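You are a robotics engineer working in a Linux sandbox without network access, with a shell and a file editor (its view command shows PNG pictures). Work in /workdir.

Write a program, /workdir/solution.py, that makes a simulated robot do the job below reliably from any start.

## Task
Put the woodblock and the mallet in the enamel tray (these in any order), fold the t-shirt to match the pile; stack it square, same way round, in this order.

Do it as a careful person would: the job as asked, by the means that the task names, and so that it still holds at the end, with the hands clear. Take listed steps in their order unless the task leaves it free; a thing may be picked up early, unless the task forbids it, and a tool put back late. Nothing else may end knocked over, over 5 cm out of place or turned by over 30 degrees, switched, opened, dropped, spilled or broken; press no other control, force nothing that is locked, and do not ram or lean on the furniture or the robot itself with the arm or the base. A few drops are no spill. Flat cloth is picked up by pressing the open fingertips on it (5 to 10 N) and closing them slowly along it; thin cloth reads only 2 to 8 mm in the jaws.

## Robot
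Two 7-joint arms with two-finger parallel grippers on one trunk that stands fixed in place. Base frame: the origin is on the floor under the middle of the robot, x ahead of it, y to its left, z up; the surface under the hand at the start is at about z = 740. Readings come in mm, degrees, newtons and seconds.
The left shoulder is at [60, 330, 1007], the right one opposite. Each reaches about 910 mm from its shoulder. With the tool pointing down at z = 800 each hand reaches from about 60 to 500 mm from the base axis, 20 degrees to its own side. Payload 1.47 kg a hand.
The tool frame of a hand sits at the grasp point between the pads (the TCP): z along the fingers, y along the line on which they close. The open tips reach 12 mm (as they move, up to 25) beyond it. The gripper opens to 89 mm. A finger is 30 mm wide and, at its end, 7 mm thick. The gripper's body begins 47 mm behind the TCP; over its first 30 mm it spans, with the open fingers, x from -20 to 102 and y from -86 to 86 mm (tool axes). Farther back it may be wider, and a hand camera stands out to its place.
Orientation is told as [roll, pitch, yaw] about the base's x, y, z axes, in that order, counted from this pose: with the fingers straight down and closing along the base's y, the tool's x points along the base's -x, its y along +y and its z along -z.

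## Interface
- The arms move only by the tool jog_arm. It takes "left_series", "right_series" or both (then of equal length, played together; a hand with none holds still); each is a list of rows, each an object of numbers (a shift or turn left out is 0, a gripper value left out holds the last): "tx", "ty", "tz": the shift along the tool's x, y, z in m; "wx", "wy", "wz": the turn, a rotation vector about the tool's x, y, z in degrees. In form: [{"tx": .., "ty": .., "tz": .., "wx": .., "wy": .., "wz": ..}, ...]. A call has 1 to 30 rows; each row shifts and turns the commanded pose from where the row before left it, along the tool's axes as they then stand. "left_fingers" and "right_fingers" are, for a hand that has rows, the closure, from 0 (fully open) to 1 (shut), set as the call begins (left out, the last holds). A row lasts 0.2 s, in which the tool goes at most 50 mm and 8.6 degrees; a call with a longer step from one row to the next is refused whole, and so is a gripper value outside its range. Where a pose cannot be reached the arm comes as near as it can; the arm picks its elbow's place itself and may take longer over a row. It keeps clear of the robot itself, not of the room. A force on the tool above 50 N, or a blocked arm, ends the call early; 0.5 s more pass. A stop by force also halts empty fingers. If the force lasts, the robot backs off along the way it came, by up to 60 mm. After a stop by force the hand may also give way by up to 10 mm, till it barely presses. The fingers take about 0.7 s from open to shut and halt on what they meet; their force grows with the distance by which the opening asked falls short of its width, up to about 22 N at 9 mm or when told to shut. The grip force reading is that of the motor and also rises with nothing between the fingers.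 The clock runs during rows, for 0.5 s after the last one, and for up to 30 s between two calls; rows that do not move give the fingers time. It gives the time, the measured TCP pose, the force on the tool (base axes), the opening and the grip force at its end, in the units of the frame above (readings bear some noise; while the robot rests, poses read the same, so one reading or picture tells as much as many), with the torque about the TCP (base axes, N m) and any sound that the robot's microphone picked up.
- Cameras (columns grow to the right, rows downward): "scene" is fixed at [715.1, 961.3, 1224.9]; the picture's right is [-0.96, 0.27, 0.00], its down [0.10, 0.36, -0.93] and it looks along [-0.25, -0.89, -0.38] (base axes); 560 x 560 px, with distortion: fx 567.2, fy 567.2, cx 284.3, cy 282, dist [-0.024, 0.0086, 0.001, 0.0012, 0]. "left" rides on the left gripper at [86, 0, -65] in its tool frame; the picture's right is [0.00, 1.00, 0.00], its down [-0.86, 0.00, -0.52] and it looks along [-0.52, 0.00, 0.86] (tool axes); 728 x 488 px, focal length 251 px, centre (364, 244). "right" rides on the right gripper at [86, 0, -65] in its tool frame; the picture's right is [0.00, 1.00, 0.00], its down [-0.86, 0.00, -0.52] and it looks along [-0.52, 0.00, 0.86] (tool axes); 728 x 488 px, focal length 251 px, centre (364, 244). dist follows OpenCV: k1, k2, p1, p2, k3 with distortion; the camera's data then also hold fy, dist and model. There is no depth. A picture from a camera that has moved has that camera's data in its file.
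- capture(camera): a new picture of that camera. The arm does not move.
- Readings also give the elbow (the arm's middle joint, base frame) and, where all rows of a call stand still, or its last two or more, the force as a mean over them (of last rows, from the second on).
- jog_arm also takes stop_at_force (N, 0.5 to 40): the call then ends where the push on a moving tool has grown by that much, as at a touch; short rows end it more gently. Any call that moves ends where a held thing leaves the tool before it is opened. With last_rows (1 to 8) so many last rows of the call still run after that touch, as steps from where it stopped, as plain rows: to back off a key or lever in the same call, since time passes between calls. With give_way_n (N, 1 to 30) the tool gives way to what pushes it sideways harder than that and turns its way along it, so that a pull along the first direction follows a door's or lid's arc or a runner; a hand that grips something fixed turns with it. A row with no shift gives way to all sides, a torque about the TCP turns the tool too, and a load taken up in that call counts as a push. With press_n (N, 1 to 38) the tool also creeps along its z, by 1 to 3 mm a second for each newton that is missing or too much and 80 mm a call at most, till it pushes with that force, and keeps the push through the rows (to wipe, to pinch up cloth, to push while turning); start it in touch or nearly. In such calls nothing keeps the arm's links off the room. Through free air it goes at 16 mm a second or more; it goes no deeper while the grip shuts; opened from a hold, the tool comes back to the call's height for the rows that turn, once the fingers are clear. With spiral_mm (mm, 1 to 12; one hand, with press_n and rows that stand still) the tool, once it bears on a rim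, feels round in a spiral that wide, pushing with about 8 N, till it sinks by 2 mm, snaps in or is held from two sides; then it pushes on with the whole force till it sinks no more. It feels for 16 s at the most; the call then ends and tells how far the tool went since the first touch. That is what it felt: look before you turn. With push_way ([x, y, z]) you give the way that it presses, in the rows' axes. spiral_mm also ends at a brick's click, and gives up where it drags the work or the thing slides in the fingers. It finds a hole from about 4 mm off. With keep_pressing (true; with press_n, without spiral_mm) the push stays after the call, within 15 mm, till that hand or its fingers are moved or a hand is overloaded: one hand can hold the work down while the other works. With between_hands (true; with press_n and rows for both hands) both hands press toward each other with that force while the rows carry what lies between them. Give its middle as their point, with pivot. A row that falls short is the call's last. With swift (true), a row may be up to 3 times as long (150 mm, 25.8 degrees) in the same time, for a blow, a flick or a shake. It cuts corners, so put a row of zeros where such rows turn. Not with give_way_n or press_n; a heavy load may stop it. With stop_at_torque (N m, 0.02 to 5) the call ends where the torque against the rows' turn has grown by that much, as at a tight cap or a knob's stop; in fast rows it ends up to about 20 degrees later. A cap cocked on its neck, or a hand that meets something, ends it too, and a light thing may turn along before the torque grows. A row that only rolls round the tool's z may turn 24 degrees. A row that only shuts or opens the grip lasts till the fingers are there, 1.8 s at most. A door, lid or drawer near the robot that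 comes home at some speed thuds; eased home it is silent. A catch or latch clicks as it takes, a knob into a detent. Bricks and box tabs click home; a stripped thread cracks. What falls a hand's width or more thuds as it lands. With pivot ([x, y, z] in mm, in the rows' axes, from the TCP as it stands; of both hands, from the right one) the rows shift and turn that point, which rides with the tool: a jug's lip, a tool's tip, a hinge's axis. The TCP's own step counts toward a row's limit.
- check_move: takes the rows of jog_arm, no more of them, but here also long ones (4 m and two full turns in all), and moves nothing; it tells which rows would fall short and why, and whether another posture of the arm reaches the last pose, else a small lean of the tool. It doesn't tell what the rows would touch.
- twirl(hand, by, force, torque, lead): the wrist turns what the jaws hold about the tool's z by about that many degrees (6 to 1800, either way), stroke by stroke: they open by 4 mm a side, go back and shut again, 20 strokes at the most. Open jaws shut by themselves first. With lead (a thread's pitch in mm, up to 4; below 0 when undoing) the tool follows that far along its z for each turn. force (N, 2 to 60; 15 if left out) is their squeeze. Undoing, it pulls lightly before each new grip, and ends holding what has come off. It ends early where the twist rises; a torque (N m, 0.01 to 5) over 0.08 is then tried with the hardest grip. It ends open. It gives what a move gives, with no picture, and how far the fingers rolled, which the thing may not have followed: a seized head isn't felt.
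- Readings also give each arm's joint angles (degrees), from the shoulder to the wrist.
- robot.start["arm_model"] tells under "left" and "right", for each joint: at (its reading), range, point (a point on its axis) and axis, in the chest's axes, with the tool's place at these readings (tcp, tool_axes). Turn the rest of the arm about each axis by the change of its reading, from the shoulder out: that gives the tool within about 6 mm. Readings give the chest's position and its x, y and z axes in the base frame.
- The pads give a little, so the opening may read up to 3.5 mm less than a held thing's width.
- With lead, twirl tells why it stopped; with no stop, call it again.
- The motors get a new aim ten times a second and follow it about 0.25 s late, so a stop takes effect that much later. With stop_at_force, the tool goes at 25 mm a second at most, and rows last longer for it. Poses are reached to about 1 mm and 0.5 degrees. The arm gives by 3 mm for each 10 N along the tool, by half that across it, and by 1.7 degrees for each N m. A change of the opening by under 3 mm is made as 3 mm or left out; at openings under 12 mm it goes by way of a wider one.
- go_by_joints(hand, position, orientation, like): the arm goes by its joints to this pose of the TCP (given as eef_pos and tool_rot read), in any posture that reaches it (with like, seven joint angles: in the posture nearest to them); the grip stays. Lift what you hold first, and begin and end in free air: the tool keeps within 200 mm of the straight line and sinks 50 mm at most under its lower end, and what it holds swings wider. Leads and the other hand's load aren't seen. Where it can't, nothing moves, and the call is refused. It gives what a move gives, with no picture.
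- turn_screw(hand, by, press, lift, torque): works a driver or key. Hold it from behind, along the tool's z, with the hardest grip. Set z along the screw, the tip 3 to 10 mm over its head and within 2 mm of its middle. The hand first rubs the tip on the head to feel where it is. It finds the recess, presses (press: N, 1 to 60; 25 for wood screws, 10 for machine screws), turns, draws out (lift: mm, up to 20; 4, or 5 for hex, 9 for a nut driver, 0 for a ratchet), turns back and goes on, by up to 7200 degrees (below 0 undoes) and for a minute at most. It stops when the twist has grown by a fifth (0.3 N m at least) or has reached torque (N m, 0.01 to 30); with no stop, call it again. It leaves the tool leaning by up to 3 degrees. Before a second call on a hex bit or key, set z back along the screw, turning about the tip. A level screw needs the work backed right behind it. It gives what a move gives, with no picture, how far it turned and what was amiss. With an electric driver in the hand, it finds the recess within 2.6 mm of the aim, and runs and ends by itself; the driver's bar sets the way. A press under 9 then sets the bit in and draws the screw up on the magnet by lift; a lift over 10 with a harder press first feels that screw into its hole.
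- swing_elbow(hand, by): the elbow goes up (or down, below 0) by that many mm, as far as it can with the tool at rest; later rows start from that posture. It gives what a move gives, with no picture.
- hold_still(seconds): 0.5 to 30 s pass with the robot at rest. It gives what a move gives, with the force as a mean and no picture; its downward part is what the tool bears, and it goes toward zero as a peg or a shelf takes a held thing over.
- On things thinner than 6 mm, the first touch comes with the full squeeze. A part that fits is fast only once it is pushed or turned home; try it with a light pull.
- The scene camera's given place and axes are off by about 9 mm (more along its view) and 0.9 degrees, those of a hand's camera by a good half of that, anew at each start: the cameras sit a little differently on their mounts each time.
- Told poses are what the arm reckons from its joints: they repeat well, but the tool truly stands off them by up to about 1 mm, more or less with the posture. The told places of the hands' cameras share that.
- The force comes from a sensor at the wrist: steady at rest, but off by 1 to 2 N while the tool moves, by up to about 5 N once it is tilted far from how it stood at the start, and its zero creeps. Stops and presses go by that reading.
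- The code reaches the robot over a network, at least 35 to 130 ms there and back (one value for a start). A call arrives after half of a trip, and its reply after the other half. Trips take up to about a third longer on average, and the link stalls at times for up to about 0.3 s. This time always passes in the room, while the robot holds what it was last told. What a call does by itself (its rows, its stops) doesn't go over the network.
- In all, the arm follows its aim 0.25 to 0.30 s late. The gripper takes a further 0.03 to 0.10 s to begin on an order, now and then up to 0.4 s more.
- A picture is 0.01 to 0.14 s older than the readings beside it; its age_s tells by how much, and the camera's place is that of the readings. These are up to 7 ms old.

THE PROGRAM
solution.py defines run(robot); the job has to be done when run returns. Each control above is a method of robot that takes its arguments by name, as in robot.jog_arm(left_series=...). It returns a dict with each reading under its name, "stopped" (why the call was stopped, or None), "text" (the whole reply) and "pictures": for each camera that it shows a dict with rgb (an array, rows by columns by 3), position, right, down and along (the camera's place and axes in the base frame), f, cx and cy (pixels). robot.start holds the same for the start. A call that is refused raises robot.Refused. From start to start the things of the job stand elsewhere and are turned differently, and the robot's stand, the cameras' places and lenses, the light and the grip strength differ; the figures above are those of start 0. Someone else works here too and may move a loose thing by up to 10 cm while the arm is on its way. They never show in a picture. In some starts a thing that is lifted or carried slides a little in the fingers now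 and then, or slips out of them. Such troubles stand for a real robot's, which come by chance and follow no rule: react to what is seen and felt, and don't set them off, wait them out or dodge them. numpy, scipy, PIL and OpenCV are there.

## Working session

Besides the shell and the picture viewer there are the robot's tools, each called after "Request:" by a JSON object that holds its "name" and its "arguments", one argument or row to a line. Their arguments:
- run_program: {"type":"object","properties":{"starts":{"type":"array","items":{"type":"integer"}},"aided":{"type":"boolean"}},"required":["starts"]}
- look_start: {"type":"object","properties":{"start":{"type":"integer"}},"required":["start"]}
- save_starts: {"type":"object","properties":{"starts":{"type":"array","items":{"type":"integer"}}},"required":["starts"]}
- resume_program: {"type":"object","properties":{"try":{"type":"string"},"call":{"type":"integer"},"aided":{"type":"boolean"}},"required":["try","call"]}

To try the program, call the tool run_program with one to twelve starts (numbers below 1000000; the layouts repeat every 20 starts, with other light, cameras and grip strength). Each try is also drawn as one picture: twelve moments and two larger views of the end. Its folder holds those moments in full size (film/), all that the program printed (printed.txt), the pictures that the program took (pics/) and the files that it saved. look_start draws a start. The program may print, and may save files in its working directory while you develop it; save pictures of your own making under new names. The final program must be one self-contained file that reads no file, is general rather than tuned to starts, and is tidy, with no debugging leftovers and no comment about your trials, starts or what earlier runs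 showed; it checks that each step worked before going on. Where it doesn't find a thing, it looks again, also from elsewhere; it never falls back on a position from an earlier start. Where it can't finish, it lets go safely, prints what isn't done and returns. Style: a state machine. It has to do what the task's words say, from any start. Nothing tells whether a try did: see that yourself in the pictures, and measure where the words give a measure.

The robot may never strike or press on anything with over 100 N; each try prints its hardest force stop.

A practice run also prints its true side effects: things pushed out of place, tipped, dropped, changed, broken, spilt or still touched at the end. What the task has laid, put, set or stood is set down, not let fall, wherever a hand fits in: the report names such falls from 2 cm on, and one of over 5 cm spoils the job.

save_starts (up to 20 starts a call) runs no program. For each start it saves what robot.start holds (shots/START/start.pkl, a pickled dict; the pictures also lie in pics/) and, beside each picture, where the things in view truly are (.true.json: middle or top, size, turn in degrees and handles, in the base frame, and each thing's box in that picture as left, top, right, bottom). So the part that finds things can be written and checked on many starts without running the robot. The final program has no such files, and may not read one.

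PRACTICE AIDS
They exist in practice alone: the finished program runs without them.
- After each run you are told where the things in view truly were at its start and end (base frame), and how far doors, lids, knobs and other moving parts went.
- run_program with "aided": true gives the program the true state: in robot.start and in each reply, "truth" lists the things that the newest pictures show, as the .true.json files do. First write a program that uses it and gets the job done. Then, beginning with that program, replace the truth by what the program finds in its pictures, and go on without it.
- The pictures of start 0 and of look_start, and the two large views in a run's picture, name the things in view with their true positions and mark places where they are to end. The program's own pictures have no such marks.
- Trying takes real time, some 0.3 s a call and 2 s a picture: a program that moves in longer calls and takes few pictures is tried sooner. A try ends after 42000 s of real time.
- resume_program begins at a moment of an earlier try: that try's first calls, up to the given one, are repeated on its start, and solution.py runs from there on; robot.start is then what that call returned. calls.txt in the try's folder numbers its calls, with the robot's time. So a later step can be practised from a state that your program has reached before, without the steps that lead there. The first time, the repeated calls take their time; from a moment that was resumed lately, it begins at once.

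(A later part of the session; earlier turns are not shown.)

```bash
cd /workdir; cat dev/job.py
```

```text
STEPS = ("put the woodblock and the mallet in the tray", "fold the t-shirt", "stack it square on the pile")
Grip = namedtuple("Grip", "offset height opening widest")
Tool = namedtuple("Tool", "grips lift higher slots")
TOOLS = {
    "mallet": Tool(grips=(Grip(16, 4, 48, 25), Grip(16, 4, 32, 25), Grip(57, 26, 68, 56)),
                   lift=68, higher=70, slots=((0, 32), (0, -32))),
    "woodblock": Tool(grips=(Grip(0, 28, 44, 25), Grip(0, 28, 44, 40), Grip(0, 28, 76, 58)),
                      lift=47, higher=30, slots=((-45, -32), (45, -32), (-45, 32), (45, 32))),
}
THINNEST_HANDLE = 14.0
PACKET_LENGTH = 219.0
SLEEVE_CREASE, CORNER_CREASE = 112.0, 86.0
ANY_CLOTH, SHOULDER_LAYERS, PACKET_LAYERS = 1.1, 2.5, 5.85
FOLDING_DRIFT, LAYING_DRIFT = 3.0, 3.5
EDGE_TOLERANCE = 25.0
MOST_TRIES, MOST_MISHAPS, MOST_STATES = 5, 12, 64


class Mishap(Exception):
    """A step did not come out as it should."""


def require(condition, what):
    if not condition:
        raise Mishap(what)


def arc(start, end):
    """The way of a pinched edge over to its new place."""
    radius = np.linalg.norm(end[:2] - start[:2]) / 2
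    start = pose(start, TABLE + 8, start[3], start[4:])
    return [shifted(start + (end - start) * (1 - np.cos(t)) / 2, z=0.74 * radius * np.sin(t))
            for t in np.radians((30, 60, 90, 120, 150, 180))]


def clear_above(poses):
    """Poses over the given ones from which the hands can travel: high, and the left well off the right."""
    above = {h: shifted(p, z=max(0, TABLE + 180 - p[2])) for h, p in poses.items()}
    if len(poses) == 2:
        span = poses["left"][:2] - poses["right"][:2]
        above["left"] = shifted(above["left"], unit(span) * max(0, 300 - np.linalg.norm(span)))
    return above


class Job:
    """Each state is a method that does one step, checks it and returns the next state."""

    def __init__(self, robot):
        self.robot, self.arms = robot, Arms(robot)
        self.error = {h: np.zeros(3) for h in HANDS}
        self.edge, self.near, self.lane = 300.0, 300.0, 50.0
        self.tray = self.pile = self.pile_size = self.pile_mask = None
        self.tools, self.tool = {}, None
        self.placed, self.tries = set(), dict.fromkeys(TOOLS, 0)
        self.sight = self.shirt = self.frame = None
        self.length = self.hem_width = self.hem_half = self.side = self.face_up = None
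        self.folded, self.misses = [], 0
        self.resume, self.failures, self.steps_done = self.survey, [], 0
        self.last_seen = np.array([500.0, 0.0])

    # Looking

    def parked(self, hand):
        return pose((450, self.lane + SIDE[hand] * 320), 1000, SIDE[hand] * 180)

    def move(self, to, then=None):
        """Takes hands through free air to new poses; a hand with none goes out of the way first."""
        order = sorted(HANDS, key=lambda h: (h in to, SIDE[h] * (self.arms.aim[h][1] - to.get(h, self.arms.aim[h])[1])))
        for h in order:
            arrived = self.arms.travel(h, to.get(h, self.parked(h)), (then or {}).get(h, ()))
            require(arrived, f"the {h} hand did not get to its place")

    def picture(self, hand):
        return self.robot.capture(camera=hand)["pictures"][hand]

    def look(self, hand, above, height=460.0):
        self.move({hand: viewing((*above, TABLE + height), SIDE[hand] * 180)})
        if self.arms.width(hand) < 80:
            self.arms.fingers({hand: 89})
        return self.picture(hand)

    def search(self, hand, near, find, level, height=460.0):
        """Looks for a thing from above where it is expected, then from places round about."""
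        for step in ((0, 0), (90, 0), (-90, 0), (0, 140), (0, -140), (120, 200), (120, -200)):
            x = np.clip(near[0] + step[0], max(self.edge + 90, 340 if hand == "left" else 420), 640)
            y = np.clip(near[1] + step[1], *((-150, 560) if hand == "left" else (-400, 150)))
            self.sight = Sight(self.look(hand, (x, y), height if step == (0, 0) else 460.0), self.error[hand], level)
            found = find(self.sight)
            if found is not None:
                return found
            log("   not found from", x, y)  #DEV
        raise Mishap("a thing is nowhere to be seen")

    def see_shirt(self, level=TABLE + 5):
        def find(sight):
            cloth = max(sight.cloths(self.pile_mask), key=lambda c: c.area, default=None)
            return cloth if cloth and cloth.whole and cloth.area > 15000 else None

        self.shirt = self.search("left", self.last_seen, find, level)
        self.last_seen = self.shirt.frame.origin
        self.robot.snap("scene")  #DEV
        return self.shirt

    def see_pile(self):
        def find(sight):
            piles = [c for c in sight.cloths() if c.whole and c.fill > 0.8 and 150 < c.width < c.length < 290
                     and c.frame.origin[1] < self.last_seen[1] - 150 and print_frame(sight, c)]
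            return min(piles, key=lambda c: c.frame.origin[1], default=None)

        pile = self.search("right", self.pile.origin, find, PILE_TOP, 400.0)
        self.pile = print_frame(self.sight, pile)
        self.pile_size, self.pile_mask = (pile.length, pile.width), grown(pile.mask, 24)
        self.arms.wall = min(self.arms.wall, pile.rim[:, 1].min() - 60)
        log("   pile", np.round(self.pile.origin), round(heading(self.pile.up)), f"{pile.length:.0f}x{pile.width:.0f}", [TRUTH.get("folded yellow t-shirt", {}).get(k) for k in ("centre", "yaw")])  #DEV
        return pile

    # Handling cloth

    def pinch(self, grips, width, stops, least=ANY_CLOTH):
        """Presses the open fingertips on the cloth and shuts them along it, ready to carry it through `stops`."""
        arms = self.arms
        grips = {h: within_reach(h, p, level=True) for h, p in grips.items()}
        self.move(clear_above(grips), chain([grips, *stops, clear_above(stops[-1])]))
        low = {h: shifted(p, z=overhang(p, width) - 0.5) for h, p in grips.items()}
        require(arms.go({h: shifted(p, z=75) for h, p in low.items()}, {h: width for h in grips}), "out of reach")
        tare = {h: arms.force(h)[2] for h in grips}
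        require(arms.go({h: [shifted(p, z=12), p] for h, p in low.items()}), "could not get down to the cloth")
        for _ in range(5):
            say(arms, "down")  #DEV
            push = {h: arms.force(h)[2] - tare[h] for h in grips}
            trim = {h: float(np.clip((f - 6.5) * GIVE, -3, 7)) for h, f in push.items()}
            if all(2.5 < f < 13 for f in push.values()):
                break
            arms.go({h: arms.raised(h, trim[h]) for h in grips})
        follow = {h: overhang(p, 5) - overhang(p, width) for h, p in grips.items()}
        shares = (0.3, 0.7, 1, 1)
        arms.go({h: [arms.raised(h, trim[h] + s * follow[h]) for s in shares] for h in grips}, dict.fromkeys(grips, 0))
        say(arms, "pinch")  #DEV
        enough = min(map(arms.width, grips)) > (least if self.misses < 2 else ANY_CLOTH)
        self.misses = 0 if enough else self.misses + 1
        if not enough:
            arms.go({h: [arms.raised(h, -s * follow[h]) for s in shares] for h in grips}, dict.fromkeys(grips, width))
            raise Mishap("too little cloth in the fingers")

    def carry(self, ways, **options):
        done = self.arms.go(ways, **options)
        say(self.arms, "carry")  #DEV
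        require(done, "a move with the cloth fell short")
        require(min(map(self.arms.width, ways)) > ANY_CLOTH, "the cloth has slipped out")

    def stretch(self, hands_at, half, most, pull):
        """Draws the hands apart until the cloth between them is taut; returns half the distance that keeps it so."""
        for _ in range(7):
            way = unit(self.arms.aim["left"][:2] - self.arms.aim["right"][:2])
            tension = (self.arms.force("right") - self.arms.force("left"))[:2] @ way / 2
            if tension > pull or half >= most:
                break
            half = min(most, half + (7 if tension > pull / 2 else 13))
            self.carry(hands_at(half))
        return half - float(np.clip(2 * (tension - 1), 0, 8))

    def stroke_off(self, sweeps, width):
        """Opens the fingers and strokes them off over the cloth's edge, so that it falls flat."""
        arms = self.arms
        ways = {h: [arms.raised(h, 0.3), arms.raised(h, 0.6), shifted(arms.aim[h], sweep, 4), shifted(arms.aim[h], sweep, 70)]
                for h, sweep in sweeps.items()}
        arms.go(ways, dict.fromkeys(sweeps, width), step=36)
        say(self.arms, "release")  #DEV

    def release(self, sweeps, width=40.0):
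        self.stroke_off(sweeps, width)
        self.withdraw(sweeps)

    def withdraw(self, hands):
        """Lifts the hands to where they can travel, and apart if they are close."""
        above = clear_above(self.arms.aim)
        return any(self.arms.go({h: above[h] for h in hands}) for _ in range(3))

    def let_go(self):
        """Lowers whatever the hands hold onto the table, opens them and lifts them clear."""
        arms = self.arms
        holding = [h for h in HANDS if ANY_CLOTH < arms.width(h) < 24]
        if holding:
            middle = np.mean([arms.aim[h][:2] for h in holding], 0)
            back = np.clip(middle, (self.edge + 150, self.lane - 60), (self.edge + 330, self.lane + 60)) - middle
            if min(arms.aim[h][2] for h in holding) > TABLE + 90:
                arms.go({h: shifted(arms.aim[h], back) for h in holding})
            arms.go({h: arms.raised(h, min(0, TABLE + 70 - arms.aim[h][2])) for h in holding})
        for h in HANDS:
            arms.fingers({h: max(45, arms.width(h) + 15)})
        self.withdraw(HANDS)

    # States

    def survey(self):
        """Calibrates both hand cameras and finds the table's edge, the shirt and the pile."""
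        aside = 30 * (len(self.failures) % 3)
        eyes = {"left": (440 + aside, 200 + aside, 1150), "right": (440 + aside, -220 + aside, 1150)}
        pictures = {h: [] for h in HANDS}
        self.arms.fingers({h: 89 for h in HANDS})
        for yaw in (15, 195):
            self.move({h: viewing(eyes[h], SIDE[h] * yaw) for h in HANDS})
            for h in HANDS:
                pictures[h].append(self.picture(h))
        sights = {}
        for h in HANDS:
            depth = error_along_view(pictures[h]) if h == "left" else 0.0
            shift = error_across_view(*(Sight(p, (0, 0, depth), TABLE) for p in pictures[h]))
            require(shift is not None, "the two views do not agree")
            self.error[h] = np.array([*shift, depth])
            sights[h] = [Sight(p, self.error[h], TABLE) for p in pictures[h]]
        self.edge = near_edge([sights[h][1] for h in HANDS])
        require(self.edge is not None, "no table edge")
        self.near = max(self.edge - 22, 255.0)
        piles = [c for s in sights["right"] for c in s.cloths() if c.area > 20000]
        require(piles, "no pile")
        pile = min(piles, key=lambda c: c.frame.origin[1])
        self.pile = pile.frame
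        heaps = [c for h in HANDS for s in sights[h] for c in s.cloths() if c.frame.origin[1] > pile.frame.origin[1] + 150]
        self.last_seen = np.mean([c.frame.origin for c in heaps], 0) if heaps else np.array([self.edge + 240, 0])
        self.lane = float(self.last_seen[1] + 30)
        log("   error", {h: np.round(e, 1).tolist() for h, e in self.error.items()}, "edge", self.edge, "heap", np.round(self.last_seen))  #DEV
        return self.check_tools

    def in_tray(self, tool):
        u, v = self.tray.local(tool.rim)
        return np.abs(u).max() < TRAY_SIZE[0] / 2 + 4 and np.abs(v).max() < TRAY_SIZE[1] / 2 + 4

    def see_tool(self, name, near, height=460.0):
        return self.search("left", near, lambda s: find_tool(s, name, self.edge), TABLE + 20, height)

    def free_slot(self, name):
        """The place in the tray that leaves a tool room beside the other one."""
        u, v = self.tray.local(np.vstack([t.rim for n, t in self.tools.items() if n != name]))
        length, width = TOOL_SIZE[name]

        def gap(slot):
            return min(20, np.maximum(np.abs(u - slot[0]) - length / 2, np.abs(v - slot[1]) - width / 2).min())

        return self.tray.at(*max(TOOLS[name].slots, key=gap))

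    def check_tools(self):
        """Finds the tray and the tools, and picks the next one that has not been set down in it."""
        self.resume = self.check_tools
        near = self.tray.origin if self.tray else (self.edge + 210, self.lane + 380)
        self.tray = self.search("left", (near[0], near[1] - 60), find_tray, TRAY_RIM)
        self.tray = Frame(self.tray.origin, self.tray.up * np.sign(self.tray.up[0]))
        overview, beside_tray = self.sight, (self.edge + 220, self.lane + 220)
        for name in TOOLS:
            self.tools[name] = find_tool(overview, name, self.edge) or self.see_tool(name, beside_tray)
        log("   tray", np.round(self.tray.origin), round(heading(self.tray.up)), {n: (np.round(self.tray.local(t.frame.origin)).tolist(), bool(self.in_tray(t)), n in self.placed) for n, t in self.tools.items()})  #DEV
        due = [name for name, tool in self.tools.items()
               if not self.in_tray(tool) or name not in self.placed and self.tries[name] < MOST_TRIES]
        self.tool = due[0] if due else None
        self.steps_done = 0 if due else 1
        return self.put_away if due else self.choose_lane

    def put_away(self):
        """Takes a tool, by another grip at each try, and sets it down in the tray."""
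        arms, name, kind = self.arms, self.tool, TOOLS[self.tool]
        grip = kind.grips[self.tries[name] % len(kind.grips)]
        self.tries[name] += 1
        self.placed.discard(name)
        seen = self.see_tool(name, self.tools[name].frame.origin + (20, 0), 300.0)
        along = heading(seen.frame.up)
        log("   tool", name, np.round(seen.frame.origin), round(along), [TRUTH.get(name, {}).get(k) for k in ("centre", "yaw", "tilt")])  #DEV
        turn = near_angle(heading(self.tray.up) - along, 0, 180)
        yaw = near_angle(along, 150 - turn / 2, 180)
        pick = pose(seen.frame.at(grip.offset, 0), (TRAY_FLOOR if self.in_tray(seen) else TABLE) + grip.height, yaw)
        require(arms.go({"left": [shifted(pick, z=110), shifted(pick, z=60)]}, {"left": grip.opening}), "out of reach")
        if not arms.go({"left": pick}, step=5, stop_at_force=6):
            arms.go({"left": arms.raised("left", 3)})
        arms.fingers({"left": 0})
        say(arms, name)  #DEV
        require(THINNEST_HANDLE < arms.width("left") < grip.widest, f"the {name} is not in the fingers")
        place = self.free_slot(name) + grip.offset * towards(along + turn)
        carried = self.carry_tool(pose(place, arms.aim["left"][2] + kind.lift, yaw + turn), kind.higher)
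        stands = self.set_down(TRAY_FLOOR + grip.height)
        arms.fingers({"left": max(42, arms.width("left") + 16)})
        self.withdraw(["left"])
        require(carried and stands, f"the {name} slipped or caught on something")
        self.placed.add(name)
< truncated lines 285-326 >
... {shirt.area:.0f} print {len(self.sight.printed(shirt)) * 4}", hem and (np.round(hem[0].origin), round(heading(hem[0].up)), round(hem[1]), round(hem[0].local(shirt.rim)[0].max())))  #DEV
        if TOOLS_ONLY: return None  #DEV
        if hem is None:
            return self.open_by_tips
        self.frame, self.hem_width = hem
        self.face_up = len(self.sight.printed(shirt)) * CELL ** 2 > 1400
        collar = collar_middle(shirt, self.frame)
        if self.face_up or collar is None or self.frame.local(collar)[0] < 385 or shirt.area < 118000:
            return self.lay_by_hem
        self.frame = Frame(self.frame.origin, collar - self.frame.origin)
        self.length, self.folded = float(self.frame.local(collar)[0]), []
        return self.plan_side()

    def open_by_tips(self):
        """Lifts the shirt by the two ends that stick out farthest, stretches it and lays it down on its face."""
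        tips = far_tips(self.shirt.rim)
        middle = self.shirt.points.mean(0)
        grips = [inside_tip(self.shirt, tip) for tip in tips]
        log("   tips", np.round(tips).tolist(), np.round(grips).tolist())  #DEV
        x, y = self.near + 15, self.lane
        hanging = (x + 220, y)

        def laying(half, away):
            way = (110, 140, 400, 435) if away else (480, 440, 170, 135)
            return [pair((x + u, y), half, z, 180) for u, z in zip(way, (1090, 1030, 790, 765))]

        lifting = [pair(middle, 115, 900, 180, (8, 8), 100), pair(hanging, 180, 1150, 180)]
        self.pinch({h: pose(g, TABLE, SIDE[h] * 180, (0, -8 * SIDE[h])) for h, g in zip(HANDS, grips)}, 45,
                   lifting + laying(220, True) + lifting[1:] + laying(220, False))
        self.carry(chain(lifting))
        half = self.stretch(lambda half: pair(hanging, half, 1150, 180), 180, 250, 1.6)
        away = print_in_view(self.picture("right")) > 2500
        self.carry(chain(laying(half, away)))
        self.release({h: (5 if away else -5, 0) for h in HANDS})
        self.last_seen = np.array([x + 280, y])
        return self.inspect

    def lay_by_hem(self):
        """Lifts the shirt by its hem corners and lays it down on its face."""
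        frame, x, y = self.frame, self.near, self.lane
        far = -np.sign(frame.left[1])
        angle = heading(-far * frame.left)
        half = self.hem_width / 2 - 12
        first = 90 + 45 * far if self.face_up else 180 - 45 * far
        last = 90 - 45 * far if self.face_up else first
        away = (far > 0) != self.face_up
        hanging, between = (x + (100 if away else 380), y), (first + last) / 2

        def laying(half):
            way = (15, 55, 410, 450) if away else (510, 470, 104, 64)
            stops = zip(way, (1200, 1140, 785, 757), (between, between, last, last), (0, 0, 1, 4))
            return [pair((x + u, y), half - slack, z, yaw) for u, z, yaw, slack in stops]

        lifting = [pair(frame.at(140, 0), half, 960, first, angle=angle),
                   pair(frame.at(200, 0), half, 1180, between, angle=angle),
                   pair(hanging, half, 1235, between)]
        self.pinch(pair(frame.at(12, 0), half, TABLE, first, angle=angle), 36, lifting + laying(half))
        self.carry(chain(lifting))
        half = self.stretch(lambda half: pair(hanging, half, 1235, between), half, half + 26, 1.4)
        self.carry(chain(laying(half)))
        self.last_seen = np.array([x + 255, y])
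        self.release({h: (12 if away else -12, 0) for h in HANDS}, 26)
        return self.inspect

    def own_hand(self, side):
        return "left" if side * self.frame.left[1] > 0 else "right"

    def check_sides(self):
        """Sets the shirt's frame anew after a fold, from its collar and its hem."""
        self.resume = self.check_sides
        shirt, frame = self.see_shirt(), self.frame
        collar = collar_middle(shirt, frame)
        if frame.local(shirt.rim)[0].max() < 380:
            return self.inspect
        if collar is not None:
            corners = {side: hem_corner(shirt, frame, side) for side in (1, -1)}
            untouched = [side for side in corners if all(s != side for _, s in self.folded)]
            if untouched:
                hem = corners[untouched[0]] - untouched[0] * self.hem_width / 2 * frame.left
            else:
                hem = collar - self.length * frame.up
            self.frame = Frame(hem, collar - hem)
            self.length = float(np.linalg.norm(collar - hem))
        log("   frame", collar is not None, np.round(self.frame.origin), round(heading(self.frame.up), 1), "L", self.length and round(self.length), "edges", str(np.round(edges(shirt, self.frame, 14, 400)[::7]).astype(int).T.tolist()).replace(" ", ""))  #DEV
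        return self.plan_side()

    def plan_side(self):
        """Picks the next part that still sticks out at a side."""
        shirt, frame = self.shirt, self.frame
        for side in (1, -1) if self.own_hand(1) == "left" else (-1, 1):
            self.side = side
            flank = np.median((side * edges(shirt, frame, 130, 230)).max(1))
            corner = side * frame.local(hem_corner(shirt, frame, side, 0.4))[1]
            if outermost(shirt, frame, side, 24)[1] > 128 and self.folded.count(("sleeve", side)) < 2:
                return self.fold_sleeve
            if corner > min(flank, 100) + 10 and self.folded.count(("corner", side)) < 2:
                return self.fold_corner
        return self.fold_half

    def fold_in(self, part, start, end, height):
        """Pinches a side of the shirt at `start` and lays it over to `end`."""
        hand, way = self.own_hand(self.side), self.frame.up
        grip = pose(start, TABLE, near_angle(heading(way), SIDE[hand] * 180, 180))
        stops = [within_reach(hand, p, level=True) for p in arc(grip, pose(end, TABLE + height, grip[3]))]
        self.pinch({hand: grip}, 34, [{hand: p} for p in stops])
        self.folded.append((part, self.side))
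        self.carry({hand: stops})
        self.release({hand: -self.side * 30 * self.frame.left}, 34)
        return self.check_sides

    def fold_sleeve(self):
        """Folds a sleeve, and the side above it, in over the back."""
        u, out = outermost(self.shirt, self.frame, self.side, 24)
        second = ("sleeve", -self.side) in self.folded
        start, end = (self.frame.at(u, self.side * v) for v in (out - 10, 2 * SLEEVE_CREASE - out))
        return self.fold_in("sleeve", start, end, 20 + 7 * second)

    def fold_corner(self):
        """Folds a hem corner in."""
        frame, side = self.frame, self.side
        tip = hem_corner(self.shirt, frame, side, 0.4)
        u, v = frame.local(inside_tip(self.shirt, tip))[0], frame.local(tip)[1] - side * 13
        return self.fold_in("corner", frame.at(u, v), frame.at(20, 2 * side * CORNER_CREASE - v), 15)

    def fold_half(self):
        """Folds the collar end of the long strip over onto its hem."""
        frame, shirt = self.frame, self.shirt
        angle = heading(np.sign(frame.left[1]) * frame.left)
        u, v = frame.local(shirt.points)
        top, hem = u.max(), np.percentile(u, 0.5)
        left, right = np.median(edges(shirt, frame, top - 65, top - 35), 0)
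        middle, half = (left + right) / 2, (left - right) / 2 - 24
        levels = {self.own_hand(side): u[np.abs(v - middle - side * (half + 10)) < 3].max() - 16 - 5 * self.misses
                  for side in (1, -1)}
        sides = edges(shirt, frame, hem + 15, hem + 70)
        goal = np.median(sides.mean(1)) + FOLDING_DRIFT
        self.hem_half = np.median(sides[:, 0] - sides[:, 1]) / 2
        to = 2 * (top - PACKET_LENGTH) - np.mean(list(levels.values()))
        log("   half", f"top {top:.0f} levels {np.round(list(levels.values()))} hem {hem:.0f} middle {middle:.0f} half {half:.0f} goal {goal:.0f} hem_half {self.hem_half:.0f} to {to:.0f}")  #DEV
        grips = {h: pair(frame.at(levels[h], middle), half, TABLE, 270, (8, 8), angle)[h] for h in HANDS}
        ends = pair(frame.at(to, goal), half, TABLE + 28, 270, (8, 8), angle)
        stops = [dict(zip(HANDS, stop)) for stop in zip(*(arc(grips[h], ends[h]) for h in HANDS))]
        stroked = {h: shifted(p, -40 * frame.up) for h, p in ends.items()}
        self.pinch(grips, 44 + 8 * self.misses, [*stops, stroked], SHOULDER_LAYERS)
        self.carry(chain(stops))
        self.robot.snap("scene", "half")  #DEV
        self.release({h: -40 * frame.up for h in HANDS}, 36)
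        self.last_seen = frame.at(hem + 90, 0)
        return self.check_packet

    def check_packet(self):
        """Measures the folded shirt and sees whether it lies ready to be lifted."""
        self.resume = self.check_packet
        shirt = self.see_shirt(TABLE + 16)
        front = print_frame(self.sight, shirt)
        if front is None or shirt.fill < 0.75 or not (shirt.width < 235 and 195 < shirt.length < 275):
            return self.inspect
        self.frame, self.length = packet_frame(shirt, front.up)
        self.steps_done = 2
        log("   packet", np.round(self.frame.origin), round(heading(self.frame.up)), f"L {self.length:.0f} fill {shirt.fill:.2f}", str(np.round(edges(shirt, self.frame, -100, 100)[::5]).astype(int).T.tolist()).replace(" ", ""))  #DEV
        return self.turn_round if abs(heading(self.frame.up)) > 30 else self.stack

    def turn_round(self):
        """Turns the folded shirt on the table under the pressed, open fingertips, till its collar points away."""
        arms, frame, hand = self.arms, self.frame, "left"
        by = -heading(frame.up)
        at = pose(frame.origin, TABLE - 10, 155 - by / 2)
        self.move({hand: shifted(at, z=180)})
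        arms.go({hand: shifted(at, z=90)}, {hand: 89})
        tare = arms.force(hand)[2]
        arms.go({hand: [shifted(at, z=16), at]})
        for _ in range(6):
            say(arms, "press")  #DEV
            push = arms.force(hand)[2] - tare
            if 4.5 < push < 12:
                break
            arms.go({hand: arms.raised(hand, float(np.clip((push - 8) * GIVE, -4, 7)))})
        to = np.array([np.clip(frame.origin[0], self.near + 190, self.near + 250), frame.origin[1]])
        arms.go({hand: pose(to, arms.aim[hand][2], at[3] + by)})
        say(arms, "twisted")  #DEV
        self.withdraw([hand])
        self.last_seen = to
        return self.check_packet

    def stack(self):
        """Carries the folded shirt by its sides, where the pinch takes in the hem layer too, and lays it on the pile."""
        frame, shirt = self.frame, self.shirt
        self.see_pile()
        pile = Frame(self.pile.origin, towards(heading(self.pile.up) - LAYING_DRIFT))
        top = self.length / 2
        level = top - float(np.clip(2 * self.length - 372, 80, 96)) - 12 * self.misses
        left, right = np.median(edges(shirt, frame, level - 20, level + 10), 0)
        middle, side = (left + right) / 2, (left - right) / 2
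        hem_edge = min(side, 2 * self.hem_half - side)
        half = min(side - 25, max(hem_edge - 20, side - 31, 58)) - 3 * self.misses
        width = 2 * (side + 6 - half)
        log("   stack", f"top {top:.0f} level {level:.0f} middle {middle:.0f} side {side:.0f} half {half:.0f} width {width:.0f}")  #DEV

        def hands(where, u, z, leans, slack=3.5):
            return pair(where.at(u, middle), half - slack, z, 180, leans, heading(where.left))

        picking, laying = (20, 20), (34, -10)
        hang, foot = top + level, -top
        high = PILE_TOP + hang + 30
        lifting = [hands(frame, level - 4, TABLE + 20, picking),
                   hands(frame, level - 0.2 * hang, TABLE + 0.6 * hang, picking),
                   hands(frame, level - 0.45 * hang, high, picking)]
        crossing = [hands(pile, foot + 40, high, laying), hands(pile, foot - 12, high - 10, laying)]
        down = {h: within_reach(h, p) for h, p in hands(pile, level, PILE_TOP + 14, laying).items()}
        lowering = [hands(pile, foot - 5, PILE_TOP + hang - 15, laying), hands(pile, level - 45, PILE_TOP + 60, laying),
                    {h: shifted(p, z=overhang(p, 40)) for h, p in down.items()}]
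        self.pinch(hands(frame, level, TABLE, picking, 0.0), width, lifting + crossing + lowering, PACKET_LAYERS)
        self.carry(chain(lifting))
        self.carry(chain(crossing), step=40)
        self.robot.snap("scene", "over")  #DEV
        self.carry(chain(lowering), step=30)
        self.robot.snap("scene", "down")  #DEV
        self.stroke_off({h: 8 * SIDE[h] * pile.left for h in HANDS}, 40)
        self.pat(hands(pile, level, PILE_TOP + 9, laying, -12))
        self.withdraw(HANDS)
        return self.check_stack

    def pat(self, places):
        """Presses the shut fingertips lightly on the edges that the pinch has raised."""
        low = {h: within_reach(h, p) for h, p in places.items()}
        low = {h: shifted(p, z=overhang(p, 0)) for h, p in low.items()}
        ways = {h: [shifted(p, z=55), p, shifted(p, z=0.5), shifted(p, z=60)] for h, p in low.items()}
        self.arms.go(ways, dict.fromkeys(ways, 0), step=24)

    def check_stack(self):
        """Looks whether the shirt lies square on the pile, and the same way round."""
        self.resume = self.check_stack
        pile = self.pile

        def find(sight):
            return next((c for c in sight.cloths() if np.linalg.norm(c.frame.origin - pile.origin) < 100), None)

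        stack = self.search("right", pile.origin, find, PILE_TOP + 16, 400.0)
        front = print_frame(self.sight, stack)
        beyond = np.abs(pile.local(stack.rim)).max(1) - np.array(self.pile_size) / 2
        log("   end", np.round(beyond), f"fill {stack.fill:.2f}")  #DEV
        self.robot.snap("scene")  #DEV
        if front and front.up @ pile.up > 0.95 and beyond.max() < EDGE_TOLERANCE:
            self.steps_done = 3
        return None

    def recover(self, failed):
        """Lets go and names the state to go on from; where a fold keeps failing, the shirt is spread anew."""
        self.let_go()
        self.failures.append(failed)
        if len(self.failures) > MOST_MISHAPS:
            return None
        stuck = self.failures.count(failed) % 3 == 0 and self.resume in (self.check_sides, self.check_packet)
        return self.inspect if stuck else self.resume


TOOLS_ONLY = False  #DEV
def run(robot):
    told(robot.start, ""); robot = Counting(robot); log("layout", layout())  #DEV
    job = Job(robot)
    state = job.survey
    for _ in range(MOST_STATES):
        robot.enter(state.__name__)  #DEV
        try:
            state = state()
        except (Mishap, robot.Refused, ValueError, IndexError) as mishap:
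            log("MISHAP", repr(mishap)); say(job.arms, "mishap"); robot.snap("scene", "mishap")  #DEV
            print(f"{state.__name__}: {mishap}")
            state = job.recover(state)
        if state is None:
            break
        if time.time() - T0 > 9000: break  #DEV
    print("not done: " + "; ".join(STEPS[job.steps_done:]) if job.steps_done < len(STEPS) else "done")
```

```bash
cd /workdir; sed -n 283,330p dev/job.py; cat dev/vision.py
```

```text
        require(carried and stands, f"the {name} slipped or caught on something")
        self.placed.add(name)
        return self.check_tools

    def carry_tool(self, to, higher):
        """Lifts a tool and carries it in short stretches; once it is seen to have slid, it goes on `higher` up."""
        arms = self.arms
        gripped = held_outline(self.picture("left"), self.sight.neutral)
        start = arms.raised("left", to[2] - arms.aim["left"][2])
        count = int(max(np.linalg.norm(to[:2] - start[:2]) / 30, abs(to[3] - start[3]) / 15)) + 1
        for stop in np.linspace(start, to, count, endpoint=False):
            if not arms.go({"left": stop}, step=30):
                return False
            alike = likeness(gripped, held_outline(self.picture("left"), self.sight.neutral))
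            log("   held", self.tool, int(gripped.sum()), f"{alike:.2f}", [TRUTH.get(self.tool, {}).get(k) for k in ("foot_top_z", "tilt")])  #DEV
            if alike < 0.7:
                print(f"the {self.tool} has slid in the fingers")
                return arms.go({"left": [shifted(stop, z=higher), shifted(to, z=higher)]}, step=30)
        return arms.go({"left": to}, step=30)

    def set_down(self, z):
        """Lowers a held tool till it stands; true if the fingers are then near the level `z`."""
        arms = self.arms
        for force in (3, 7):
            if arms.width("left") > THINNEST_HANDLE and arms.aim["left"][2] > z + 7:
                arms.go({"left": arms.raised("left", z - 7 - arms.aim["left"][2])}, step=4, stop_at_force=force)
                say(arms, "set")  #DEV
        return arms.width("left") > THINNEST_HANDLE and arms.aim["left"][2] < z + 15

    def choose_lane(self):
        """Picks the strip of table between the tray and the pile on which the shirt is spread."""
        pile = self.see_pile()
        corners = [self.tray.at(s * TRAY_SIZE[0] / 2, -TRAY_SIZE[1] / 2)[1] for s in (1, -1)]
        nearest, farthest = pile.rim[:, 1].max() + 265, min(corners) - 262
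        self.lane = float(min(farthest, max(95, nearest + 30)) if nearest < farthest else (nearest + farthest) / 2)
        log("   lane", round(self.lane), round(nearest), round(farthest))  #DEV
        return self.inspect

    def inspect(self):
        """Decides from the shirt's outline how far it is from lying flat on its face."""
        self.resume, self.steps_done = self.inspect, 1
        shirt = self.see_shirt()
        hem = find_hem(shirt) if shirt.area > 60000 else None
        log("   shirt", f"area {shirt.area:.0f} print {len(self.sight.printed(shirt)) * 4}", hem and (np.round(hem[0].origin), round(heading(hem[0].up)), round(hem[1]), round(hem[0].local(shirt.rim)[0].max())))  #DEV
        if TOOLS_ONLY: return None  #DEV
        if hem is None:
            return self.open_by_tips
        self.frame, self.hem_width = hem


CELL = 2.0
BAND = 6.0
GRID = np.stack(np.meshgrid(np.arange(1000, 100, -CELL), np.arange(860, -760, -CELL), indexing="ij"), -1)
TRAY_SIZE = (240.0, 150.0)
TOOL_SIZE = {"woodblock": (80.0, 54.0), "mallet": (154.0, 50.0)}
TRAY_FLOOR, TRAY_RIM = TABLE + 4, TABLE + 25
PILE_TOP = TABLE + 40
HEM_WIDTH = 315.0
FINGER_GAP = 0.785


def disc(radius):
    return cv2.getStructuringElement(cv2.MORPH_ELLIPSE, (2 * int(radius / CELL) + 1,) * 2)


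def grown(mask, radius):
    return cv2.dilate(mask.astype(np.uint8), disc(radius)) > 0


def smoothed(picture):
    return cv2.GaussianBlur(np.asarray(picture["rgb"], np.float32), (0, 0), 0.7)


def tints(rgb):
    """How red, how blue and how light each pixel is, on a logarithmic scale."""
    log = np.log(rgb + 6)
    return log[..., 0] - log[..., 1], log[..., 2] - log[..., 1], log.max(2)


def is_yellow(red, blue):
    return (blue < -0.38) & (-blue > 1.65 * red)


def is_wood(red, blue):
    return (red > 0.19) & (-blue < 1.5 * red)


class Frame:
    """Axes on the table: u runs along `up`, v to the left of it."""

    def __init__(self, origin, up):
        self.origin, self.up = np.asarray(origin, float), unit(up)
        self.left = across(self.up)

    def local(self, points):
        return (points - self.origin) @ self.up, (points - self.origin) @ self.left

    def at(self, u, v):
        return self.origin + u * self.up + v * self.left


class Patch:
    """A connected region of a flattened picture, with its smallest enclosing rectangle."""

    def __init__(self, contour, hidden):
        self.mask = cv2.drawContours(np.zeros(hidden.shape, np.uint8), [contour], -1, 1, -1) > 0
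        self.points = GRID[self.mask]
        self.rim = GRID[contour[:, 0, 1], contour[:, 0, 0]]
        self.area = len(self.points) * CELL ** 2
        self.whole = not (grown(self.mask, 6) & hidden).any()
        centre, sides, angle = cv2.minAreaRect(self.rim.astype(np.float32))
        self.frame = Frame(centre, towards(angle + 90 * (sides[1] > sides[0])))
        self.length, self.width = max(sides) + CELL, min(sides) + CELL
        self.fill = self.area / (self.length * self.width)


class Sight:
    """A hand camera's picture laid flat on a level plane, its colours counted from the table's own."""

    def __init__(self, picture, error, level):
        right, down, along = (np.array(picture[k], float) for k in ("right", "down", "along"))
        self.eye = np.array(picture["position"], float)
        self.right = unit(right[:2])
        self.eye[:2] -= error[0] * self.right + error[1] * across(self.right)
        self.eye += error[2] * along
        rays = np.dstack([GRID - self.eye[:2], np.full(GRID.shape[:2], level - self.eye[2])])
        depth = np.maximum(rays @ along, 1e-3)
        x, y = np.clip(rays @ right / depth, -3, 3), np.clip(rays @ down / depth, -3, 3)
        k1, k2 = picture.get("dist", (0, 0))[:2]
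        bulge = 1 + k1 * (x * x + y * y) + k2 * (x * x + y * y) ** 2
        col = (picture["cx"] + picture["f"] * x * bulge).astype(np.float32)
        row = (picture["cy"] + picture.get("fy", picture["f"]) * y * bulge).astype(np.float32)
        rgb = smoothed(picture)
        inside = (col > 0) & (col < rgb.shape[1] - 1) & (row > 0) & (row < rgb.shape[0] - 1)
        red, blue, light = tints(cv2.remap(rgb, col, row, cv2.INTER_LINEAR))
        table = inside & (blue > -0.38) & (GRID[..., 0] > 320) & (np.linalg.norm(rays[..., :2], axis=2) < 450)
        table &= light > np.median(light[table]) - 0.5
        self.neutral = [np.median(c[table]) for c in (red, blue, light)]
        self.red, self.blue, self.light = (c - n for c, n in zip((red, blue, light), self.neutral))
        fingers = (y > 0.1) & (np.abs(np.abs(x) - 0.48 - y / 2) < 0.15 + y / 2) & (self.light < -0.7)
        self.hidden = ~inside | (y > 0.8) | grown(~grown(~fingers, 8), 10)
        self.yellow = ~self.hidden & is_yellow(self.red, self.blue)
        self.wood = ~self.hidden & is_wood(self.red, self.blue)

    def patches(self, mask, least):
        mask = cv2.morphologyEx(mask.astype(np.uint8), cv2.MORPH_OPEN, disc(2))
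        contours = cv2.findContours(mask, cv2.RETR_EXTERNAL, cv2.CHAIN_APPROX_NONE)[0]
        return [Patch(c, self.hidden) for c in contours if cv2.contourArea(c) * CELL ** 2 > least]

    def cloths(self, leave_out=None):
        mask = self.yellow | (self.wood & ~grown(~grown(self.yellow, 10), 10))
        return self.patches(mask if leave_out is None else mask & ~leave_out, 8000)

    def printed(self, cloth):
        """The points of a garment that bear its print."""
        return GRID[~grown(~cloth.mask, 4) & ~self.yellow & (self.red > 0.2) & (self.light > -0.6)]


def error_along_view(pictures):
    """How far a camera sits ahead of its told place, from the gap between the open fingers in its pictures."""
    light = np.max([p["rgb"].max(2) / np.median(p["rgb"].max(2)) for p in pictures], 0)
    f, cx, cy = (pictures[0][k] for k in ("f", "cx", "cy"))
    dark = cv2.blur(light, (3, 9))[int(cy + 0.3 * f):int(cy + 0.55 * f)] < 0.5
    gap = np.min(dark[:, int(cx):].argmax(1) + dark[:, int(cx)::-1].argmax(1)) / f
    return 118 * (1 - FINGER_GAP / gap) if 0.86 < gap / FINGER_GAP < 1.2 else 0.0


def error_across_view(ahead, back):
    """How far a camera's pictures are shifted, from two taken at one place and facing opposite ways."""
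    reach = 30
    a, b = (cv2.GaussianBlur((s.yellow | s.wood).astype(np.float32), (0, 0), 1.5) for s in (ahead, back))
    shared = ~grown(ahead.hidden | back.hidden, reach * CELL) & (GRID[..., 0] > 240)
    inner = np.s_[reach:-reach, reach:-reach]
    misfit = cv2.matchTemplate(a, b[inner], cv2.TM_SQDIFF, mask=shared[inner].astype(np.float32))
    cell = np.array(np.unravel_index(np.argmin(misfit), misfit.shape))
    if np.abs(cell - reach).max() == reach:
        return None
    shift = (reach - cell) * CELL / 2
    return np.array([shift @ ahead.right, shift @ across(ahead.right)])


def near_edge(sights):
    """The x of the table's near edge: where the plain top first gives way to floor or stand."""
    ends = []
    for s in sights:
        band = np.abs(GRID[0, :, 1] - s.eye[1]) < 130
        rows = GRID[:, 0, 0] < 380
        red, light = (cv2.blur(c, (9, 1))[rows][:, band] for c in (s.red, s.light))
        step = np.abs(light[2:] - light[:-2]) + 2 * np.abs(red[2:] - red[:-2])
        ends.append(np.percentile(step, 30, axis=1))
    step = np.mean(ends, 0)
    return float(GRID[rows, 0, 0][1:-1][np.argmax(step > 0.12)]) if step.max() > 0.12 else None


def find_tray(sight):
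    """The tray's frame, from the outer edge of its bright rim in a picture laid flat at the rim's height."""
    light = np.where(sight.hidden, np.nan, sight.light)
    size = max(light.shape) + 150
    long, short = (int(round(s / 2 / CELL)) for s in TRAY_SIZE)
    best = (0.0, None)
    for angle in np.arange(-90, 90, 2.0):
        turn = cv2.getRotationMatrix2D((light.shape[1] / 2, light.shape[0] / 2), -angle, 1)
        turn[:, 2] += (size - np.array(light.shape[::-1])) / 2
        turned = cv2.warpAffine(light, turn, (size, size), borderValue=np.nan)
        four = []
        for axis, half, span in ((1, short, (1, 2 * long - 12)), (0, long, (2 * short - 12, 1))):
            rise = np.nan_to_num(np.roll(turned, -2, axis) - np.roll(turned, 2, axis))
            four += [np.roll(cv2.blur(np.clip(s * rise, 0, 0.3), span), s * half, axis) for s in (1, -1)]
        _, score, _, cell = cv2.minMaxLoc(np.minimum.reduce(four) + sum(four) / 8)
        if score > best[0]:
            col, row = cv2.invertAffineTransform(turn) @ (*cell, 1)
            best = (score, Frame(GRID[0, 0] - CELL * np.array([row, col]), towards(angle)))
    find_tray.score = best[0]  #DEV
    return best[1] if best[0] > 0.23 else None


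def find_tool(sight, name, edge):
    """The woodblock's or mallet's frame; the mallet's points to its head."""
    wood = sight.wood & (GRID[..., 0] > edge + 4)
    for cloth in sight.cloths():
        wood &= ~grown(cloth.mask, 3)
    slope = cv2.medianBlur((-sight.blue / np.maximum(sight.red, 0.01)).astype(np.float32), 5)
    tint = slope < 0.88 if name == "woodblock" else slope > 0.8
    length, width = TOOL_SIZE[name]
    for mask in (wood, wood & tint):
        found = [p for p in sight.patches(mask, 2000)
                 if p.whole and -12 < p.length - length < 30 and -12 < p.width - width < 30
                 and tint[p.mask].mean() > 0.5 and sight.wood[grown(p.mask, 14) & ~grown(p.mask, 6)].mean() < 0.3]
        if found:
            break
    else:
        return None
    tool = min(found, key=lambda p: abs(p.length - length) + abs(p.width - width))
    if name == "mallet":
        frame = tool.frame
        for _ in range(2):
            u, v = frame.local(tool.points)
            if u.mean() < (u.min() + u.max()) / 2:
                frame, u, v = Frame(frame.origin, -frame.up), -u, -v
            shaft = (u > u.min() + 10) & (u < u.max() - 58)
            slant, offset = np.polyfit(u[shaft], v[shaft], 1)
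            middle = (u.min() + u.max()) / 2
            frame = Frame(frame.at(middle, offset + slant * middle), frame.up + slant * frame.left)
        tool.frame = frame
    return tool


def held_outline(picture, neutral):
    """The pixels, ahead of the fingers, of the wooden thing that they hold."""
    red, blue = (cv2.blur(c - n, (5, 5)) for c, n in zip(tints(smoothed(picture)), neutral[:2]))
    middle, half = int(picture["cx"]), int(0.36 * picture["f"])
    wood = is_wood(red, blue)[:int(picture["cy"] + 0.3 * picture["f"]), middle - half:middle + half]
    labels = cv2.connectedComponents(wood.astype(np.uint8))[1]
    return wood & np.isin(labels, labels[-20:, half - 6:half + 7])


def likeness(a, b):
    return (a & b).sum() / max(1, (a | b).sum())


def print_in_view(picture):
    """How many pixels of print the right camera sees on the shirt that hangs between the hands."""
    red, blue = (c - np.median(c[:100]) for c in tints(smoothed(picture))[:2])
    yellow = is_yellow(red, blue)
    inner = ~grown(~grown(yellow, 14 * CELL), 18 * CELL)
    return int((inner & ~yellow & (red > 0.18))[:, :int(picture["cx"]) - 60].sum())


def find_hem(cloth):
    """A straight edge as wide as the shirt with square corners: its frame (up into the shirt) and width."""
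    hull = cv2.approxPolyDP(cv2.convexHull(cloth.rim.astype(np.float32)), 4, True)[:, 0]
    best = (0.0, None, None)
    for i, a in enumerate(hull):
        for b in hull[:i]:
            width = np.linalg.norm(a - b)
            if not 0.82 < width / HEM_WIDTH < 1.12:
                continue
            up = across(a - b) * np.sign(across(a - b) @ (cloth.frame.origin - a))
            u, v = Frame((a + b) / 2, up).local(cloth.points)
            strip = u < 110
            within = np.sum(strip & (u > -2) & (np.abs(v) < width / 2 + 2))
            match = within / (strip.sum() - within + 112 * (width + 4) / CELL ** 2)
            if match > best[0]:
                best = (match, Frame((a + b) / 2, up), width)
    find_hem.score = best[0]  #DEV
    if best[0] < 0.84:
        return None
    a, b = (hem_corner(cloth, best[1], side) for side in (1, -1))
    return Frame((a + b) / 2, -across(a - b)), float(np.linalg.norm(a - b))


def hem_corner(cloth, frame, side, weight=1.0):
    """The point of the outline that lies farthest out and, by `weight`, farthest down."""
    u, v = frame.local(cloth.rim)
    out = np.where(u < u.min() + 90, side * v - weight * u, -np.inf)
    return cloth.rim[out > out.max() - 2].mean(0)


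def inside_tip(cloth, tip):
    """The middle of the cloth round one of its tips."""
    return cloth.points[np.linalg.norm(cloth.points - tip, axis=1) < 42].mean(0)


def collar_middle(cloth, frame):
    """Midway between the two tips of the collar, or None if they do not show."""
    hull = cv2.approxPolyDP(cv2.convexHull(cloth.rim.astype(np.float32)), 3, True)[:, 0]
    top = frame.local(hull)[0].max()
    middles = [(a + b) / 2 for a, b in zip(hull, np.roll(hull, 1, 0))
               if 85 < abs((a - b) @ frame.left) < 140 and frame.local((a + b) / 2)[0] > top - 16]
    return middles[0] if middles else None


def edges(cloth, frame, first, last):
    """Where a cloth's left and right edges run between two levels of the frame."""
    u, v = frame.local(cloth.points)
    bands = [v[np.abs(u - level) < BAND / 2] for level in np.arange(first, last, BAND)]
    return np.array([(b.max() + 1, b.min() - 1) for b in bands if len(b)]).reshape(-1, 2)


def print_frame(sight, cloth):
    """The frame of a folded shirt, pointing to its collar, away from the print; None if no print shows."""
    marks = sight.printed(cloth)
    if len(marks) * CELL ** 2 < 500:
        return None
    offset = cloth.frame.origin - marks.mean(0)
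    ways = [s * w for w in (cloth.frame.up, cloth.frame.left) for s in (1, -1)]
    return Frame(cloth.frame.origin, max(ways, key=lambda w: w @ offset))


def packet_frame(cloth, collar_way):
    """The frame of a folded shirt, set by its side edges and its fold, and its length."""
    frame = Frame(cloth.frame.origin, collar_way)
    for _ in range(3):
        u = frame.local(cloth.rim)[0]
        midline = edges(cloth, frame, u.min() + 20, u.max() - 50).mean(1)
        fold = edges(cloth, Frame(frame.origin, -frame.left), -60, 60)[:, 1]
        slant = np.mean([np.polyfit(BAND * np.arange(len(line)), line, 1)[0] for line in (midline, fold)])
        foot = np.median(fold)
        frame = Frame(frame.at((foot + u.max()) / 2, midline.mean()), frame.up + slant * frame.left)
    return frame, float(u.max() + 1 - foot)


def outermost(cloth, frame, side, depth):
    """The middle of a sleeve's outer end, and how far out that end lies."""
    u, v = frame.local(cloth.points)
    out = side * v - 1000 * (u < 170)
    return u[out > out.max() - depth].mean(), out.max()


def far_tips(points):
    """The two points of a footprint that lie farthest apart, the left one first."""
    hull = cv2.convexHull(points.astype(np.float32))[:, 0]
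    gaps = np.linalg.norm(hull[:, None] - hull, axis=2)
    return sorted(hull[list(np.unravel_index(gaps.argmax(), gaps.shape))], key=lambda p: -p[1])
```

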